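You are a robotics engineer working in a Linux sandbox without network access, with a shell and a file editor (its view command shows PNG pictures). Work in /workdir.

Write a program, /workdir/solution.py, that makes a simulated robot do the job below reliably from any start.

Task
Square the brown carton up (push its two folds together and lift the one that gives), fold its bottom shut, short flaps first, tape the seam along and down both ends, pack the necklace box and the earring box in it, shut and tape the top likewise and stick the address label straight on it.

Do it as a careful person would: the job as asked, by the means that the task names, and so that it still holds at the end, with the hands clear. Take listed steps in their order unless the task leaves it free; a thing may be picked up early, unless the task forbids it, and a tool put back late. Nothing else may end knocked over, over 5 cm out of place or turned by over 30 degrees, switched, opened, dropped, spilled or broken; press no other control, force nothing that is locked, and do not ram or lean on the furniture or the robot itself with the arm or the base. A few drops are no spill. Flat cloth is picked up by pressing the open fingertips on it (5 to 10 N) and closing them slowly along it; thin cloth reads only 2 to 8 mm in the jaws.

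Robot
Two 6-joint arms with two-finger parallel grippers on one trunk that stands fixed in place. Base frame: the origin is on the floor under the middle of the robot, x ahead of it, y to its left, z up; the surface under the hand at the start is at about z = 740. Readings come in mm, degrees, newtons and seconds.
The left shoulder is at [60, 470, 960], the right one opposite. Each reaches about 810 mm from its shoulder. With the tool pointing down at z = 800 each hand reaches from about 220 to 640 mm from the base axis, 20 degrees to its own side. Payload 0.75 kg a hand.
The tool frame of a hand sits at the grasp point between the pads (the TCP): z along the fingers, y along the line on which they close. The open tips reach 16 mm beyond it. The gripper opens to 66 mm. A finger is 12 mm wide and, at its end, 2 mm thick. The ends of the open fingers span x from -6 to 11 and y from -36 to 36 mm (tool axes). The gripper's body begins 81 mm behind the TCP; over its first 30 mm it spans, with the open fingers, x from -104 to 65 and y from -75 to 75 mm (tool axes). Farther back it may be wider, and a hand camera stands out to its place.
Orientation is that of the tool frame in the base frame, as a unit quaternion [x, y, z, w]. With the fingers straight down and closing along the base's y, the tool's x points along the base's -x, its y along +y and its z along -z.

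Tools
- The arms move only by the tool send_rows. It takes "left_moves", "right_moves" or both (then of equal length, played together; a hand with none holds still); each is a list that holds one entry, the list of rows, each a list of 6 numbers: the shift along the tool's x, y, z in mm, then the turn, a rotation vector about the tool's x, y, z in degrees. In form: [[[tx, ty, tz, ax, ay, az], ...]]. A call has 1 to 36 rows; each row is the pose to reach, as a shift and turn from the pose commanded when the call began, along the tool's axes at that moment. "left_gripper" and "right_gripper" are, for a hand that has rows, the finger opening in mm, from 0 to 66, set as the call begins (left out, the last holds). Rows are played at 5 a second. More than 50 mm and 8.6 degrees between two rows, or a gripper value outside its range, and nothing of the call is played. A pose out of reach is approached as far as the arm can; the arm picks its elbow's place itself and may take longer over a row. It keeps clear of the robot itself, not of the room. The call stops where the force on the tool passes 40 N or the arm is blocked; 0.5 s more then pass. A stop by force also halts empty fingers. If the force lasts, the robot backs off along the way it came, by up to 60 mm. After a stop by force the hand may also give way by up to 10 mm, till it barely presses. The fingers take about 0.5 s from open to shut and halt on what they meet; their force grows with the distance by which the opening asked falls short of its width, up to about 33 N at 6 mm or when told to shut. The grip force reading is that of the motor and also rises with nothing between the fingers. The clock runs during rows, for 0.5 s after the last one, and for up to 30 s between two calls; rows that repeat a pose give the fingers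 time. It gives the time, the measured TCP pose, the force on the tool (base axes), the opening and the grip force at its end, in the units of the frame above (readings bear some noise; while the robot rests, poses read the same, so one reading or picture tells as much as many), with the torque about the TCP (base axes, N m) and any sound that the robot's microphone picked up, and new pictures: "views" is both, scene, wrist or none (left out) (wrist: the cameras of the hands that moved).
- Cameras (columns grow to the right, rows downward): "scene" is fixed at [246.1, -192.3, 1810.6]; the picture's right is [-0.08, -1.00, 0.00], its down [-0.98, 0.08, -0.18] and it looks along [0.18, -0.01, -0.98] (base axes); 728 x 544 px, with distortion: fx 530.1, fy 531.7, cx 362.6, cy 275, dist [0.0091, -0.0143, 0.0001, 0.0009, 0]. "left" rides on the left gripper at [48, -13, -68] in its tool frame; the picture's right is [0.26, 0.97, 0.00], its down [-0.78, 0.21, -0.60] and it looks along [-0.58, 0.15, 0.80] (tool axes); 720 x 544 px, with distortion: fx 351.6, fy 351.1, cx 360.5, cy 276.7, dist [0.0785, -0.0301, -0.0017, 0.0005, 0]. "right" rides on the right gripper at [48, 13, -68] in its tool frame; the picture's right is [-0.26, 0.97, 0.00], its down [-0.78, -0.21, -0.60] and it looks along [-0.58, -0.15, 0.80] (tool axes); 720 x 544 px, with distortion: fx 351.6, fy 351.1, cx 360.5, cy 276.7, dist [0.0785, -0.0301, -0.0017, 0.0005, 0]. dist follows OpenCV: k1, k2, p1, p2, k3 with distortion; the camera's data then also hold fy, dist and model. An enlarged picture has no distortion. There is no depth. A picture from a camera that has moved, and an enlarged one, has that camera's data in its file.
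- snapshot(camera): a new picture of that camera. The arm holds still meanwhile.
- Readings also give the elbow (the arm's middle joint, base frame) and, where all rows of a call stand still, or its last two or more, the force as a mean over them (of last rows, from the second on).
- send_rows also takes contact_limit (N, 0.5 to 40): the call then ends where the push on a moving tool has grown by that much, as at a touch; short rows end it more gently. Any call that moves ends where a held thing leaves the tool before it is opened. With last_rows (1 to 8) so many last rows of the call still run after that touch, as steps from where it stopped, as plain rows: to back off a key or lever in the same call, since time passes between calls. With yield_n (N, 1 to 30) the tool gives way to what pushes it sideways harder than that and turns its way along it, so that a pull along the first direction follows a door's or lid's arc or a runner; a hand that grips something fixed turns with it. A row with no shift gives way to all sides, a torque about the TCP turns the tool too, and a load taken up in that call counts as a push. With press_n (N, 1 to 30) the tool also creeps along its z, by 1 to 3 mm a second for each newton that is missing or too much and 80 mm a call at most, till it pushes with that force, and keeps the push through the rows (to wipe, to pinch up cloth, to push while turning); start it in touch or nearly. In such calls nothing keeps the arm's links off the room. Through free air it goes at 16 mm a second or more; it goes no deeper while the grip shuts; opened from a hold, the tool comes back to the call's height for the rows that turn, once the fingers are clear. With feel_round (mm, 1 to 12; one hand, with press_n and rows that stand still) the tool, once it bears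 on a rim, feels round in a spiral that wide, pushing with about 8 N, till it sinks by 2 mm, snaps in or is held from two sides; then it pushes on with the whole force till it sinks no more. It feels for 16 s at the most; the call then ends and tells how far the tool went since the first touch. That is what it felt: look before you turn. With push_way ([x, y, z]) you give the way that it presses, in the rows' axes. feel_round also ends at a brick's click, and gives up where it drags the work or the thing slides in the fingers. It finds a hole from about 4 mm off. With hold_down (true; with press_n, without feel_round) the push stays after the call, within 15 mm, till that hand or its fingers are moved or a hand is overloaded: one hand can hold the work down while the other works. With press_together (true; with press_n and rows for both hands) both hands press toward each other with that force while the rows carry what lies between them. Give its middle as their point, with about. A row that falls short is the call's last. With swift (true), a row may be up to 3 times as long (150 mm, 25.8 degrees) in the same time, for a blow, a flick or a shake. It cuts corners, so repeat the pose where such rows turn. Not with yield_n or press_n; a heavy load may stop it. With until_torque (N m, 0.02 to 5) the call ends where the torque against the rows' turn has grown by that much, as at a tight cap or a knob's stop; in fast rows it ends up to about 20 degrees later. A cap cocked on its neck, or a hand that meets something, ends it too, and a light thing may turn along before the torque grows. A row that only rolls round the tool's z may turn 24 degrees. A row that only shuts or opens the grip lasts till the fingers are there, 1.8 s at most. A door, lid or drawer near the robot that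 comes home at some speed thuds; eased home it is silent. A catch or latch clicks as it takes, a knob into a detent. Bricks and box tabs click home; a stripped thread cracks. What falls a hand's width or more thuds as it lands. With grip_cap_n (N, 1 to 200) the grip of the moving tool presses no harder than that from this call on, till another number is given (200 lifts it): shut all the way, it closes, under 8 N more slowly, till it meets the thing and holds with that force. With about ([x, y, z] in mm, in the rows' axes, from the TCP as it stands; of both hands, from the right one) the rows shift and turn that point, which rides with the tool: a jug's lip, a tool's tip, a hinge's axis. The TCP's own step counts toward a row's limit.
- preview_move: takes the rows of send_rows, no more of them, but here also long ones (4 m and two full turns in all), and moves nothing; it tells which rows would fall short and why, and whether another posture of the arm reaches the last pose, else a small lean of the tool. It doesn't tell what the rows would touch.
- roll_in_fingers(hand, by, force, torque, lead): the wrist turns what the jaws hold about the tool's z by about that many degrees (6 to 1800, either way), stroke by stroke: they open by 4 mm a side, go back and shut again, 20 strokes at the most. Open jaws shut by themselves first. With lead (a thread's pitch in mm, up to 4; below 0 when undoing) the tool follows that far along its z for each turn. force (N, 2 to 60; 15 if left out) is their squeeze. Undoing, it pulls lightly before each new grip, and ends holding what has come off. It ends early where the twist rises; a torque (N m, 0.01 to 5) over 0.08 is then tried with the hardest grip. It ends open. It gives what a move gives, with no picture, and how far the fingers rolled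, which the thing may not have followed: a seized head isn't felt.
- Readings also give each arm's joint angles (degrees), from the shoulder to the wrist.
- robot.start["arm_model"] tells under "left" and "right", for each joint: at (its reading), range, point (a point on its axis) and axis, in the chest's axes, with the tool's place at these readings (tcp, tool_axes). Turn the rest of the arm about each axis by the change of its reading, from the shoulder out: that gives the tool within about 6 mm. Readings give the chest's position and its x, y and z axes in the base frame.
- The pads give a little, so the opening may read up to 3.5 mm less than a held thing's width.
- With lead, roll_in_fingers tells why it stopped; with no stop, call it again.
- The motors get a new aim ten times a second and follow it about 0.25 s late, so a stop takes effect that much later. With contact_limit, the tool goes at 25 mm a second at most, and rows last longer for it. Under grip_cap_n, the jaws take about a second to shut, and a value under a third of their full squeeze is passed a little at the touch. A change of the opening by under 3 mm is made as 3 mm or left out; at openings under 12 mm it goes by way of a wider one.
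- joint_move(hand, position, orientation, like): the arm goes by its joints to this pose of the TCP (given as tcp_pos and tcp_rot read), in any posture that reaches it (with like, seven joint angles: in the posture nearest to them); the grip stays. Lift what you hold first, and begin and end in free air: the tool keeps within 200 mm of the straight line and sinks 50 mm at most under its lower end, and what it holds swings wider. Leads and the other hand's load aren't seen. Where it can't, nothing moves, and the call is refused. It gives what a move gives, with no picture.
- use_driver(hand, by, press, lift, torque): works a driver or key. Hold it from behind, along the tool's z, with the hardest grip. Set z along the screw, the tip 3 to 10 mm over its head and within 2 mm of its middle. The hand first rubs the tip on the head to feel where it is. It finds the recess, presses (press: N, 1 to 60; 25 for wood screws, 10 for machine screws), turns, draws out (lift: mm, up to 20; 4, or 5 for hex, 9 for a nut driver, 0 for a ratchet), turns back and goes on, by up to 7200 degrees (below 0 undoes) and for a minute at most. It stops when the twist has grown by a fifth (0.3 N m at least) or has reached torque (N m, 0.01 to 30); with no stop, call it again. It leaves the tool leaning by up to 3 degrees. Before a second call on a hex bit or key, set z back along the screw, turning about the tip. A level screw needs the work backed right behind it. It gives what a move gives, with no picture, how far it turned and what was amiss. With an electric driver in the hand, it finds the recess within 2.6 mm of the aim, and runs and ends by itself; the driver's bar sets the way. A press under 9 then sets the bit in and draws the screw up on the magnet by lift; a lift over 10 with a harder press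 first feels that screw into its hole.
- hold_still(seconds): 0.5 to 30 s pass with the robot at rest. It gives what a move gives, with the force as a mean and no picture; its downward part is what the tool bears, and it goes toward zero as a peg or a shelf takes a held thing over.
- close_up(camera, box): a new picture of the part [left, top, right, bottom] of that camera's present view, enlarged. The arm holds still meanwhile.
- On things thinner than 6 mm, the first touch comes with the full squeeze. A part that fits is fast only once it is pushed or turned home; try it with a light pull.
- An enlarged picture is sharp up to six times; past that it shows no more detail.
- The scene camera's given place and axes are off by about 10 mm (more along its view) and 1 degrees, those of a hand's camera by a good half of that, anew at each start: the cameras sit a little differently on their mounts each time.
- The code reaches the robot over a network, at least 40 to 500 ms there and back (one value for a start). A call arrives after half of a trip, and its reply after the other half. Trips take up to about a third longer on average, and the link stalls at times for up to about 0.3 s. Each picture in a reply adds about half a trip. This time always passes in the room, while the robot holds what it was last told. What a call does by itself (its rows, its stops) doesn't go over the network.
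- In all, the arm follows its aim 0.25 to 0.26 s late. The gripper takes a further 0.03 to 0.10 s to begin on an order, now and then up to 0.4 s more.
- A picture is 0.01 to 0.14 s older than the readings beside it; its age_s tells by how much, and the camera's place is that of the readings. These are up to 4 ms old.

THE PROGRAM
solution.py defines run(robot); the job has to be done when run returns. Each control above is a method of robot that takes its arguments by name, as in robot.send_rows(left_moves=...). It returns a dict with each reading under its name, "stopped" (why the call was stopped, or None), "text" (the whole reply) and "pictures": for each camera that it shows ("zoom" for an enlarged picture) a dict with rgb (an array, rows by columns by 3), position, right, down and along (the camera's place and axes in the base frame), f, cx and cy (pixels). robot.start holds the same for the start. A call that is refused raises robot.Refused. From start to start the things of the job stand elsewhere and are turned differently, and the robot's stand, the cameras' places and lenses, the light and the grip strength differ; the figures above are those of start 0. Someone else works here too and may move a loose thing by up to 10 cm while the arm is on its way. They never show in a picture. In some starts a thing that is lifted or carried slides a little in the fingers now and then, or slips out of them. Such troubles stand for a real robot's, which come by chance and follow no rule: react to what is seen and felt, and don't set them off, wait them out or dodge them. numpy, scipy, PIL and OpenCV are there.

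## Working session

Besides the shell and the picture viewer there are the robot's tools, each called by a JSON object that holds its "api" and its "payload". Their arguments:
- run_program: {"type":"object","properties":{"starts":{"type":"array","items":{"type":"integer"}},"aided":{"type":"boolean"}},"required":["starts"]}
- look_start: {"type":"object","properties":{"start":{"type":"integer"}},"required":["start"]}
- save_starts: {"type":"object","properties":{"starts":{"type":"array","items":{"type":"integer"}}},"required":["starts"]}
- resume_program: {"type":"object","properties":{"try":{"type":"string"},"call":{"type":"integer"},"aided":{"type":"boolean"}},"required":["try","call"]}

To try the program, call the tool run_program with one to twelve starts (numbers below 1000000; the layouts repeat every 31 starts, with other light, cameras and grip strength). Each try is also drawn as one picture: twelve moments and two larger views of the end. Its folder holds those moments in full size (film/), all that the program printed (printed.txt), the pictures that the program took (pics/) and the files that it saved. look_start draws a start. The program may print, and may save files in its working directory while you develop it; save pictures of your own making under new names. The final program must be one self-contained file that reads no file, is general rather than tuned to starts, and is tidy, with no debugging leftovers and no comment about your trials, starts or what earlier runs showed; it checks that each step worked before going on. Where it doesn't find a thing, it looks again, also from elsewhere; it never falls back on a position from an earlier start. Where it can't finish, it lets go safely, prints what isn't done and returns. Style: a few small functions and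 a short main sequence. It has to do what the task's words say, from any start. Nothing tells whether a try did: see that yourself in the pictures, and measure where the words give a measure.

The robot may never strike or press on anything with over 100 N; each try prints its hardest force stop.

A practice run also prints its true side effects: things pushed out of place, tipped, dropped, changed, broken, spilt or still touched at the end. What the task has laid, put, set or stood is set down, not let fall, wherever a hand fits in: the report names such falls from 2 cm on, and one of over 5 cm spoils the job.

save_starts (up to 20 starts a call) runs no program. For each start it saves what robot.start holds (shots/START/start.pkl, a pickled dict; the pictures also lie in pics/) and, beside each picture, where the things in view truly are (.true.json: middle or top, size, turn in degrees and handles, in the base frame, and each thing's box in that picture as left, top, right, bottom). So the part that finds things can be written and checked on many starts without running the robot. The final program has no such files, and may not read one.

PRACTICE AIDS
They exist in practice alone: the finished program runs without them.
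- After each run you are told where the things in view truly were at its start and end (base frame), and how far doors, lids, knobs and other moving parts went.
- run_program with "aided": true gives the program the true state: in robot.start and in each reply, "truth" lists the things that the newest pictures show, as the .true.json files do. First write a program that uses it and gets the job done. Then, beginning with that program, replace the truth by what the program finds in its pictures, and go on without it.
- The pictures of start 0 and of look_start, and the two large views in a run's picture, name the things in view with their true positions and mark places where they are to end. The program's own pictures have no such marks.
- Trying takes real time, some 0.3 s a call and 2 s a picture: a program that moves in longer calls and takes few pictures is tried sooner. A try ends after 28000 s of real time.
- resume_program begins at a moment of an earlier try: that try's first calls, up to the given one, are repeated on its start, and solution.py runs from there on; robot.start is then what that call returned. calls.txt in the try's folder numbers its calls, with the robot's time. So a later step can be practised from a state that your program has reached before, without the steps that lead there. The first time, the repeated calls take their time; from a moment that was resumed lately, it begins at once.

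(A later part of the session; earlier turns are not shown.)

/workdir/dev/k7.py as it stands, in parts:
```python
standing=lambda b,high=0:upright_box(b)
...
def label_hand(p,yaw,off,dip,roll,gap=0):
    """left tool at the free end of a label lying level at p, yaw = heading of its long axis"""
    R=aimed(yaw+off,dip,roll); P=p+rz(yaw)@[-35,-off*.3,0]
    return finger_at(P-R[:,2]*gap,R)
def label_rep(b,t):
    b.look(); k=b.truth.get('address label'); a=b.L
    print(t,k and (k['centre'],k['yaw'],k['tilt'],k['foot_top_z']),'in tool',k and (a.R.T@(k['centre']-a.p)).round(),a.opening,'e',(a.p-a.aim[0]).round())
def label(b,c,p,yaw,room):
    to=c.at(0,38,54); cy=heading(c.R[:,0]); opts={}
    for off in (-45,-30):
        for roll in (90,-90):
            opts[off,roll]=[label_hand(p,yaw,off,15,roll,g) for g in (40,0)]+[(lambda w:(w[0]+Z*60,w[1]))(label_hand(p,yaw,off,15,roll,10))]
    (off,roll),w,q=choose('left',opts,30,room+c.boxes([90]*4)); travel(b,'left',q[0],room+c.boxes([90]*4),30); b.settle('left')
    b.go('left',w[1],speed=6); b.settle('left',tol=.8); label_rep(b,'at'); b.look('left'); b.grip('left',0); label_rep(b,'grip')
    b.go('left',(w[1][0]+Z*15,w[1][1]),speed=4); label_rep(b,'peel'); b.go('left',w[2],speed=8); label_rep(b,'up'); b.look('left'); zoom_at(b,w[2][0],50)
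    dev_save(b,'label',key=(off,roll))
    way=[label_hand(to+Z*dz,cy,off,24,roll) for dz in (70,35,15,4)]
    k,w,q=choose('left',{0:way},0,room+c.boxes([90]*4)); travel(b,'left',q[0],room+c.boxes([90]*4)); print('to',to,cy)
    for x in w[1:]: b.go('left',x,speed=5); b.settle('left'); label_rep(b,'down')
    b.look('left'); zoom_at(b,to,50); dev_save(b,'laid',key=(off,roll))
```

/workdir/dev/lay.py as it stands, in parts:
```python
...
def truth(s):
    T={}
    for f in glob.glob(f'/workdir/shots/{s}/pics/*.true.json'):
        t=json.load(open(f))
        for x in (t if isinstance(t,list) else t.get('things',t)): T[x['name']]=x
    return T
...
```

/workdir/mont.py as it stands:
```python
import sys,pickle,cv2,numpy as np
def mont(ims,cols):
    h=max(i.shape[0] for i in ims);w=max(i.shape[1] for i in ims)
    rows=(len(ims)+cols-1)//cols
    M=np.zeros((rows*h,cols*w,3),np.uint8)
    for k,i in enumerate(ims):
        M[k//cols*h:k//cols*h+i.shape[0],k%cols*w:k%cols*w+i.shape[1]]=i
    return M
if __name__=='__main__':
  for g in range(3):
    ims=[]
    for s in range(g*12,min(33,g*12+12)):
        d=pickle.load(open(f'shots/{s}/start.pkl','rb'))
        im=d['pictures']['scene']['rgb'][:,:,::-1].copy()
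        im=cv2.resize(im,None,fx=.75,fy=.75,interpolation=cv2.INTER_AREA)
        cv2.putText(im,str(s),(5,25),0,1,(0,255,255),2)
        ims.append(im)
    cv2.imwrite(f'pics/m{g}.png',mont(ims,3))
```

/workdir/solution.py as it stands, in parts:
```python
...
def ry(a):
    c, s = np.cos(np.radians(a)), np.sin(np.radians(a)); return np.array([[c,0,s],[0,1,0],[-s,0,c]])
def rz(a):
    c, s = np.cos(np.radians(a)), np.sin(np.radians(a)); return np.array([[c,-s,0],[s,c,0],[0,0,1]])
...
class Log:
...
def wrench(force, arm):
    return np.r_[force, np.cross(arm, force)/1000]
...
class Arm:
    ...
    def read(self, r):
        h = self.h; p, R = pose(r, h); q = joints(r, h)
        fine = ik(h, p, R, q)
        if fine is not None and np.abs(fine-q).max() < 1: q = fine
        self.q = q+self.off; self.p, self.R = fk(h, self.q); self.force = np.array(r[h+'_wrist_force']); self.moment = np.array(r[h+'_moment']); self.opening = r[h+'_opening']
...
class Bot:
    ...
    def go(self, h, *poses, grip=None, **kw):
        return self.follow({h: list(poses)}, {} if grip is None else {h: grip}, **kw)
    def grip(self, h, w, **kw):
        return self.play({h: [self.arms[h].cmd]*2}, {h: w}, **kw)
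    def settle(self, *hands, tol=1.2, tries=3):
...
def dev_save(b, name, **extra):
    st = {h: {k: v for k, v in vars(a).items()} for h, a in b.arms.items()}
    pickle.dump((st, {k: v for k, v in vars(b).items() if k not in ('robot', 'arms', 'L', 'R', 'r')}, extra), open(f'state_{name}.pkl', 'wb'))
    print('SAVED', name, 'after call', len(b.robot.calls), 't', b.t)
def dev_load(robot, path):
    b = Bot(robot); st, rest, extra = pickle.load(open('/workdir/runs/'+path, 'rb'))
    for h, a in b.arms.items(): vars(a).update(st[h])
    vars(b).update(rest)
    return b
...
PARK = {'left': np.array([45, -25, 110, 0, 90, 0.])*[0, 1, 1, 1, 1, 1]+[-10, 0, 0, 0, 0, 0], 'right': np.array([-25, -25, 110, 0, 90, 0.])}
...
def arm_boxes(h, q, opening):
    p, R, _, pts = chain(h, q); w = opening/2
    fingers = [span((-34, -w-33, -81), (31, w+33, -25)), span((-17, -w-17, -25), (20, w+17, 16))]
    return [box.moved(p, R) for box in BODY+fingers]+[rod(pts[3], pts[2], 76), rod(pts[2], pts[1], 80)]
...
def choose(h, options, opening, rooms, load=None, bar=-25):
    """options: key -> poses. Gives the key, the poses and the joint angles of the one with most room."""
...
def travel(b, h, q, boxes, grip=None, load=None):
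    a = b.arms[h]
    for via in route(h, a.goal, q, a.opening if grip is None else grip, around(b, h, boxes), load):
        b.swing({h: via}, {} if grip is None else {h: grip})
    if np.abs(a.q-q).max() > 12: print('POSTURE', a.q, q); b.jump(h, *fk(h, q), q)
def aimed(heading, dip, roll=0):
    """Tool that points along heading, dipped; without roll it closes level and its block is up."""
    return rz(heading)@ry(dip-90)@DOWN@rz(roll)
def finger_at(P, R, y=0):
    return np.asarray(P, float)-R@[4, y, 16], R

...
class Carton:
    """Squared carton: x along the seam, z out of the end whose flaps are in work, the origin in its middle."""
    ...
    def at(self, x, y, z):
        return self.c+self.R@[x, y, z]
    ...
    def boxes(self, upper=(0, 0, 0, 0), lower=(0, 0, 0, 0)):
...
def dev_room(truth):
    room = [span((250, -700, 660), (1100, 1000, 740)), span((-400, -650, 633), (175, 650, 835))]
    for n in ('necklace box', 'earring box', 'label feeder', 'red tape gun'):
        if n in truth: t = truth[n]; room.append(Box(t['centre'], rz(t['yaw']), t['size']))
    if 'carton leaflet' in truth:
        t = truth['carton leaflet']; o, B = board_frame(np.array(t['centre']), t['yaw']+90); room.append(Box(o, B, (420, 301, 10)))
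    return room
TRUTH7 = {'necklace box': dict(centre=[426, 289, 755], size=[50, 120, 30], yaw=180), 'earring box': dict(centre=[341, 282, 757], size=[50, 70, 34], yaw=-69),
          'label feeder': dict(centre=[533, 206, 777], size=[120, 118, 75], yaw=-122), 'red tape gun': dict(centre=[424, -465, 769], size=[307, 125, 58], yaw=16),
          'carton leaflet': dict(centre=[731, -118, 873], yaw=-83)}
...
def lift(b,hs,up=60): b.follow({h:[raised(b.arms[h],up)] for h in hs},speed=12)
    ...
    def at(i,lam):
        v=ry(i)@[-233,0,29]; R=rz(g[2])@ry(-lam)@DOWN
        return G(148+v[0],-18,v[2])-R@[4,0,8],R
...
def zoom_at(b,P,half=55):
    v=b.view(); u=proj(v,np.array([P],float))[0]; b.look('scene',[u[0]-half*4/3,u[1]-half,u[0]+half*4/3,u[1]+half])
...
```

```bash
cd /workdir
python3 - <<'E'
s=open('dev/k7.py').read()
s=s.replace("R=aimed(yaw+off,dip,roll);","R=rz(yaw)@ry(dip)@aimed(off,0,roll);")
i=s.index("    way=[label_hand(to")
s=s[:i]+'''    way=[label_hand(to+Z*dz,cy,off,24,roll) for dz in (70,35,15,5)]
    k,w,q=choose('left',{0:way},0,room+c.boxes([90]*4)); travel(b,'left',q[0],room+c.boxes([90]*4)); print('to',to,cy)
    for x in w[1:]: b.go('left',x,speed=5); b.settle('left'); label_rep(b,'down')
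    zoom_at(b,to,50); dev_save(b,'laid',key=(off,roll))
    xs=(30,38,15,0,-14,-28,-38)
    opts={(hd,dip,r):[finger_at(c.at(x,38,54+z),aimed(hd,dip,r)) for x,z in ((30,30),(30,0),(-38,0))] for hd in (20,40,60,80) for dip in (60,70,80) for r in (0,90,180,-90)}
    key,_,q=choose('right',opts,0,[room+c.boxes([90]*4)+arm_boxes('left',b.L.goal,20)]*2+[room]); travel(b,'right',q[0],room+c.boxes([90]*4),0)
    R=aimed(*key); dab=lambda x,z,f=0:(*finger_at(c.at(x,38,54+z),R),wrench(Z*f,R@[4,0,16]))
    b.go('right',dab(30,2),dab(30,0,8),speed=6); label_rep(b,'held')
    b.grip('left',10); label_rep(b,'open'); p,Rl=w[-1]; back=-c.R@rz(off)@X
    b.go('left',(p+back*25,Rl),speed=4); label_rep(b,'back'); b.go('left',(p+back*70+Z*40,Rl),speed=8); label_rep(b,'away'); zoom_at(b,to,50)
    travel(b,'left',PARK['left'],room+c.boxes([90]*4))
    b.go('right',dab(30,14),*[s for x in xs[1:] for s in (dab(x,14),dab(x,2),dab(x,0,8),dab(x,14))],speed=8); lift(b,['right'],90); label_rep(b,'done'); zoom_at(b,to,50)
    travel(b,'right',PARK['right'],room+c.boxes([90]*4)); label_rep(b,'end'); zoom_at(b,to,50)
'''
open('dev/k7.py','w').write(s)
E
cat > dev/e53.py <<'E'
def run(robot):
    robot=Log(robot); b=dev_load(robot,'084_start7/state_taped.pkl'); T={k:v for k,v in TRUTH7.items() if 'box' not in k}; T['red tape gun']=b.truth['red tape gun']; room=dev_room(T)
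    label(b,standing(b),np.array([501,226,815.]),-32,room)
E
./mk k1 k2 k3 k4 k6 k7 e53; cat > /tmp/t.py <<'E'
exec(open('/workdir/solution.py').read()); exec(open('/workdir/dev/tools.py').read())
c=Carton((457,-82,794),rz(-54)); room=dev_room({k:v for k,v in TRUTH7.items() if 'box' not in k})
for off in (-45,-30):
  for roll in (90,-90):
    choose('left',{0:[label_hand(np.array([501,226,815.]),-32,off,15,roll,g) for g in (40,0)]},30,room)
    choose('left',{0:[label_hand(c.at(0,38,54)+Z*dz,-54,off,24,roll) for dz in (70,35,15,5)]},0,room+c.boxes([90]*4))
E
python3 /tmp/t.py
```

```text
   choose left 0 score 15 [ -5.  43. 114. -88. -78. -56.] [  1.  45. 112. -82. -75. -56.]
   choose left 0 score 3 [ 33.  50.  65. -97. -64.  -3.] [ 33.  57.  64. -94. -64. -10.]
   choose left 0 score 13 [ -5.  44. 113. -88. -78. 125.] [  1.  46. 110. -83. -75. 125.]
   choose left 0 score 0 [32. 52. 62. 82. 65. -1.] [32. 59. 61. 85. 64. -8.]
   choose left 0 score 20 [ -0.  37. 129. -67. -71. -69.] [  6.  40. 125. -61. -69. -68.]
   choose left 0 score 1 [ 37.  40.  81. -89. -46. -12.] [ 37.  48.  81. -82. -46. -22.]
   choose left 0 score 19 [ -1.  37. 128. -68. -71. 112.] [  5.  40. 123. -62. -69. 113.]
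   choose left 0 score 4 [ 36.  41.  79.  90.  46. -11.] [ 36.  49.  79.  97.  47. -21.]
```

{"api": "resume_program", "payload": {"try": "084_start7", "call": 494, "aided": true}}

```text
start 7: the program ran to its end; ended at 1192 s after 54 calls; force stops 0; side effects: none; picture: runs/086_start7/film.png
truly, at the start (base frame, mm): brown carton middle [415.0, -60.0, 742.0], turned -89.0 degrees; necklace box middle [366.0, 119.0, 755.0], turned -120.0 degrees; brown carton inside top [371.0, -61.0, 818.0], turned -89.0 degrees; earring box middle [341.0, 282.0, 757.0], turned -69.0 degrees; address label middle [501.0, 226.0, 815.0], turned -122.0 degrees; label feeder middle [533.0, 206.0, 777.0], turned -122.0 degrees; brown carton left bottom flap middle [330.0, -32.0, 748.0], turned to 0.0 degrees (shut 90.0, open 0.0); brown carton front bottom flap middle [327.0, -62.0, 742.0], turned to 0.0 degrees (shut 90.0, open 0.0); brown carton left wall middle [415.0, -30.0, 748.0], turned to 2.0 degrees (shut 90.0, open 0.0); brown carton back bottom flap middle [330.0, -212.0, 751.0], turned to 0.0 degrees (shut 90.0, open 0.0); brown carton back wall middle [419.0, -210.0, 751.0], turned to 178.0 degrees (shut 90.0, open 0.0); brown carton left top flap middle [500.0, -28.0, 748.0], turned to 0.0 degrees (shut 90.0, open 0.0); brown carton front top flap middle [504.0, -58.0, 742.0], turned to 0.0 degrees (shut 90.0, open 0.0); brown carton back top flap middle [508.0, -208.0, 751.0], turned to 0.0 degrees (shut 90.0, open 0.0); duster middle [336.0, 502.0, 760.0], its own corners [[322.0, 521.0, 741.0], [285.0, 430.0, 746.0], [390.0, 440.0, 741.0], [392.0, 612.0, 741.0]], 18% lying open
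truly, at the end (base frame, mm): brown carton middle [517.0, -33.0, 792.0], turned -53.0 degrees; address label middle [487.0, -55.0, 845.0], turned -144.0 degrees; duster middle [336.0, 502.0, 760.0], its own corners [[322.0, 521.0, 741.0], [285.0, 430.0, 746.0], [390.0, 440.0, 741.0], [392.0, 612.0, 741.0]], 18% lying open; silver dip jar middle [385.0, 650.0, 770.0], turned -90.0 degrees; wax pot middle [225.0, 655.0, 765.0], turned -90.0 degrees; red tape gun middle [451.0, -456.0, 769.0], turned 17.0 degrees; polish bottle middle [395.0, 740.0, 781.0], turned -90.0 degrees; care kit leaflet middle [614.0, 685.0, 873.0], turned -90.0 degrees
truly, parts that move: brown carton left bottom flap turns from 90 (shut) to 0 (open) degrees: 0 at the start, 0 to 89.7 on the way, 89.7 at the end; brown carton front bottom flap turns from 90 (shut) to 0 (open) degrees: 0 at the start, 0 to 90 on the way, 90 at the end; brown carton left wall turns from 90 (shut) to 0 (open) degrees: 2 at the start, 2 to 87.5 on the way, 87.5 at the end; brown carton back bottom flap turns from 90 (shut) to 0 (open) degrees: 0 at the start, 0 to 0 on the way, 0 at the end; brown carton back wall turns from 90 (shut) to 0 (open) degrees: 178 at the start, 92.5 to 178 on the way, 92.5 at the end; brown carton left top flap turns from 90 (shut) to 0 (open) degrees: 0 at the start, 0 to 95.1 on the way, 95.1 at the end; brown carton front top flap turns from 90 (shut) to 0 (open) degrees: 0 at the start, 0 to 90.4 on the way, 90.4 at the end; brown carton back top flap turns from 90 (shut) to 0 (open) degrees: 0 at the start, 0 to 90.3 on the way, 90.2 at the end
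   choose left [-30  90] score 19 [ -0.  37. 129. -67. -71. -69.] [  4.  27. 129. -66. -66. -60.]
at ([501.0, 226.0, 815.0], -122.0, 0, [814.0, 816.0]) in tool [12.  8. 49.] 29.9 e [ 2. -0.  1.]
grip ([501.0, 226.0, 819.0], -122.0, 0, [815.0, 823.0]) in tool [12. 11. 48.] 0.2 e [ 2. -1.  1.]
peel ([501.0, 226.0, 826.0], -122.0, 14, [815.0, 837.0]) in tool [12.  3. 49.] 0.2 e [ 3. -1.  1.]
up ([494.0, 237.0, 867.0], -122.0, 22, [851.0, 884.0]) in tool [11. -1. 48.] 0.2 e [ 2.  0. -1.]
  EXTRA None close_up {'5.45 times; it has an f, cx and cy of its own': ''}
SAVED label after call 20 t 1123.2
   choose left 0 score 1 [ 36.  40.  81. -89. -46. -12.] [ 36.  48.  81. -82. -46. -22.]
to [488.7 -58.4 848. ] -54.0
down ([486.0, -53.0, 868.0], -145.0, 31, [846.0, 891.0]) in tool [13. -2. 49.] 0.2 e [0. 0. 0.]
down ([488.0, -56.0, 857.0], -145.0, 15, [844.0, 869.0]) in tool [13.  8. 48.] 0.2 e [ 0.  0. -0.]
down ([489.0, -56.0, 852.0], -144.0, 1, [844.0, 859.0]) in tool [12. 13. 47.] 0.2 e [ 0.  0. -0.]
  EXTRA None close_up {'5.44 times; it has an f, cx and cy of its own': ''}
SAVED laid after call 31 t 1136.2
   choose right [40 80 90] score 17 [41. 45. 52. -0. 73. 91.] [48. 50. 50. -1. 71. 98.]
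held ([488.0, -56.0, 851.0], -144.0, 0, [844.0, 857.0]) in tool [12. 14. 46.] 0.2 e [-1.  0. -3.]
open ([488.0, -56.0, 850.0], -144.0, 0, [844.0, 855.0]) in tool [12. 11. 47.] 8.5 e [-0. -0. -1.]
back ([487.0, -55.0, 845.0], -144.0, 0, [844.0, 846.0]) in tool [10. 14. 71.] 10.3 e [ 1. -0. -0.]
away ([487.0, -55.0, 845.0], -144.0, 0, [844.0, 846.0]) in tool [ 17.  -7. 127.] 10.3 e [ 1.  0. -0.]
  EXTRA None close_up {'5.44 times; it has an f, cx and cy of its own': ''}
done ([487.0, -55.0, 845.0], -144.0, 0, [844.0, 845.0]) in tool [ -65. -589.  250.] 10.3 e [-2. -0. -1.]
  EXTRA None close_up {'5.44 times; it has an f, cx and cy of its own': ''}
end ([487.0, -55.0, 845.0], -144.0, 0, [844.0, 845.0]) in tool [ -65. -589.  250.] 10.3 e [-2. -0. -1.]
  EXTRA None close_up {'5.44 times; it has an f, cx and cy of its own': ''}
```

```bash
cd /workdir
./show 086 -7,-5,-1 3 0.7
```

```text
3 pictures
```

View /workdir/pics/a.png

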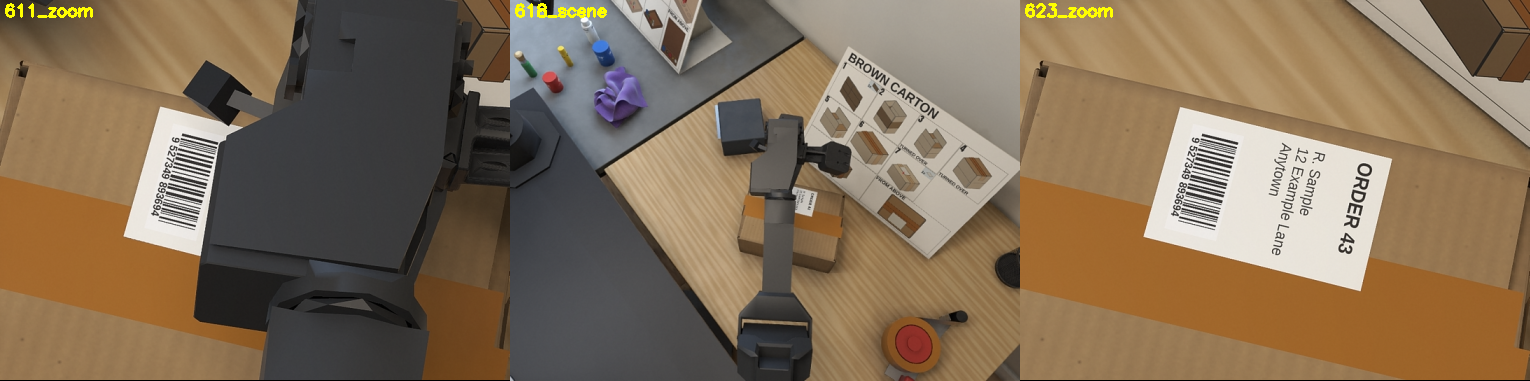

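```bash
cd /workdir && cat dev/lay.py; cat dev/e6.py | cut -c1-260; cat dev/e7.py | cut -c1-260; cat dev/e5.py | cut -c1-260; cat dev/e4.py | cut -c1-260
```

```text
import json,glob,numpy as np,cv2,sys
sys.path.insert(0,'/workdir')
from mont import mont
def truth(s):
    T={}
    for f in glob.glob(f'/workdir/shots/{s}/pics/*.true.json'):
        t=json.load(open(f))
        for x in (t if isinstance(t,list) else t.get('things',t)): T[x['name']]=x
    return T
def rect(c,yaw,x0,x1,y0,y1):
    a=np.radians(yaw); R=np.array([[np.cos(a),-np.sin(a)],[np.sin(a),np.cos(a)]])
    return np.array([[x0,y0],[x1,y0],[x1,y1],[x0,y1]])@R.T+np.array(c[:2])
if __name__=='__main__':
  ims=[];S=.24
  px=lambda P:np.round(np.column_stack([(420-P[:,1])*S,(880-P[:,0])*S])).astype(np.int32)
  for s in range(31):
    T=truth(s); im=np.full((int(720*S),int(1120*S),3),255,np.uint8)
    for y in range(-600,401,200): cv2.polylines(im,[px(np.array([[160,y],[880,y]]))],0,(150,150,150) if y==0 else (225,225,225))
    for x in (200,400,600,800): cv2.polylines(im,[px(np.array([[x,-700],[x,420]]))],0,(225,225,225))
    for n,t in T.items():
        if n=='brown carton': cv2.polylines(im,[px(rect(t['centre'],t['yaw'],-105,255,-125,125))],1,(0,100,180),1)
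        elif 'carton' in n and 'leaflet' not in n: continue
        elif 'size' in t and 'centre' in t:
            w,l=t['size'][0]/2,t['size'][1]/2
            col={'necklace box':(150,150,0),'earring box':(200,100,255),'tape gun':(0,0,255),'address label':(0,180,0)}.get(n,(60,60,60))
            cv2.polylines(im,[px(rect(t['centre'],t['yaw'],-w,w,-l,l))],1,col,1)
    cv2.putText(im,str(s),(3,14),0,.5,(0,0,0),1); cv2.rectangle(im,(0,0),im.shape[1::-1],(0,0,0)); ims.append(im)
  cv2.imwrite('/workdir/pics/a.png',mont(ims,6))
def run(robot):
    robot=Log(robot); b=dev_load(robot,'010_start7/state_cal.pkl')
    o=np.array([415,-60,740.]); C=rz(-89); ex,ey=C[:,0],C[:,1]
    P=lambda x,y,z:o+C@[x,y,z]
    RL=lean(ex,27,-ex); RR=lean(-ex,27,-ex)
    tl=lambda x,z:(P(x,35,z)-RL@[4,33,16],RL)
    tr=lambda x,z:(P(x,35,z)-RR@[4,-33,16],RR)
    b.swing({'left':upright('left',*tl(-118,120)),'right':upright('right',*tr(275,120))},{'left':66,'right':66})
    b.follow({'left':[tl(-110,15)],'right':[tr(262,20)]}); b.settle('left','right')
    b.follow({'left':[tl(-108,3.5)],'right':[tr(259,8.5)]},speed=5); b.settle('left','right',tol=.7); b.say(); b.look(); b.state()
    for d in (3,6,10,14,18,22,26):
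        ok=b.follow({'left':[tl(-105+d*.7,3.5)],'right':[tr(255-d*1.3,8.5+d*.1)]},speed=3); b.say(d); b.state()
        if not ok or b.truth['left wall']['now']>8: break
    b.look('left'); b.look('right'); b.look()
def run(robot):
    robot=Log(robot); b=dev_load(robot,'017_start7/state_ready.pkl')
    o=np.array([415,-60,740.]); C=rz(-89); ex,ey=C[:,0],C[:,1]
    P=lambda x,y,z:o+C@[x,y,z]
    RL=lean(ex,42,ex); RR=lean(-ex,27,-ex)
    tl=lambda x,z,y=0:(P(x,-30+y,z)-RL@[4,0,16],RL)
    tr=lambda x,z,y=0:(P(x,-30+y,z)-RR@[4,-33,16],RR)
    b.follow({'left':[tl(-114,0),tl(-109,0)],'right':[tr(268,8.5),tr(260,8.5)]},speed=5); b.settle('right',tol=.7); b.say()
    for l,r in ((2,2),(12,12)):
        ok=b.follow({'left':[tl(-106+l,-1,-l*.6)],'right':[tr(255-r,8.5,-r*.3)]},speed=3); b.say((l,r))
        if not ok: return
    for z in (4,8,14,22,35,50):
        ok=b.follow({'left':[tl(-106+12,-1,-7)],'right':[tr(255-14-(150-np.sqrt(150**2-z*z)),8.5+z,-4)]},speed=3); b.say(z); b.look(); b.state()
        if not ok: break
    b.look('left'); b.look('right')
def run(robot):
    import os
    print(os.getcwd(), os.path.exists('/workdir/runs'))
    np.set_printoptions(precision=2)
    robot=Log(robot); b=Bot(robot)
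    t=time.process_time()
    d=calibrate(b); print(time.process_time()-t)
    pickle.dump(d,open('data.pkl','wb'))
    b.look('scene'); dev_save(b,'cal')
def run(robot):
    robot=Log(robot); b=dev_start(robot)
    b.jump('left',[300,400,1050],DOWN); b.say()
    c=np.array([420,-180,1050.])
    pics=[]
    for y in ([1,0,0],[0,0,1]):
        R=tool([0,1,0],y)
        b.jump('right',c,R); b.say('jump'); b.settle('right'); b.say('settle')
        for w in (66,0):
            b.grip('right',w)
            pics.append((b.look('scene',[220,130,520,355]),b.R.p,b.R.R))
    b.jump('right',[400,-300,1000],DOWN)
    rng=np.random.default_rng(0)
    for k in range(8):
        b.go('right',(np.array([400,-300,950])+rng.uniform(-90,90,3),rot(rng.normal(size=3),20)@DOWN)); b.say('go'); b.settle('right'); b.say('settle')
    # touch the table
    b.go('right',tip([600,-330,760],DOWN)); b.settle('right')
    for z in (745,742,740,738,736,733,730,725,720):
        b.go('right',tip([600,-330,z],DOWN)); b.say(f'z {z}')
    b.go('right',tip([600,-330,800],DOWN))
    pickle.dump(pics,open('data.pkl','wb'))
```

```bash
cd /workdir; ls; ls dev; cat mk
```

```text
__pycache__
dev
mk
mont.py
pics
runs
shots
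show
solution.py
start0
summ.py
cal1.py
cal2.py
cal3.py
calib.py
col.py
e1.py
e10.py
e11.py
e12.py
e13.py
e14.py
e15.py
e16.py
e17.py
e18.py
e19.py
e2.py
e20.py
e21.py
e22.py
e23.py
e24.py
e25.py
e26.py
e27.py
e28.py
e29.py
e3.py
e30.py
e31.py
e32.py
e33.py
e34.py
e35.py
e36.py
e37.py
e38.py
e39.py
e4.py
e40.py
e41.py
e42.py
e43.py
e44.py
e45.py
e46.py
e47.py
e48.py
e49.py
e5.py
e50.py
e51.py
e52.py
e53.py
e6.py
e7.py
e8.py
e9.py
id.py
id2.py
k1.py
k2.py
k3.py
k4.py
k5.py
k6.py
k7.py
lay.py
leaf.png
lib0.py
lib1.py
t_cal.py
tools.py
vis0.py
#!/bin/sh
cd /workdir; cat dev/lib0.py dev/vis0.py dev/lib1.py dev/calib.py dev/col.py $(for f in "$@"; do echo dev/$f.py; done) > solution.py; python3 -m py_compile solution.py
```

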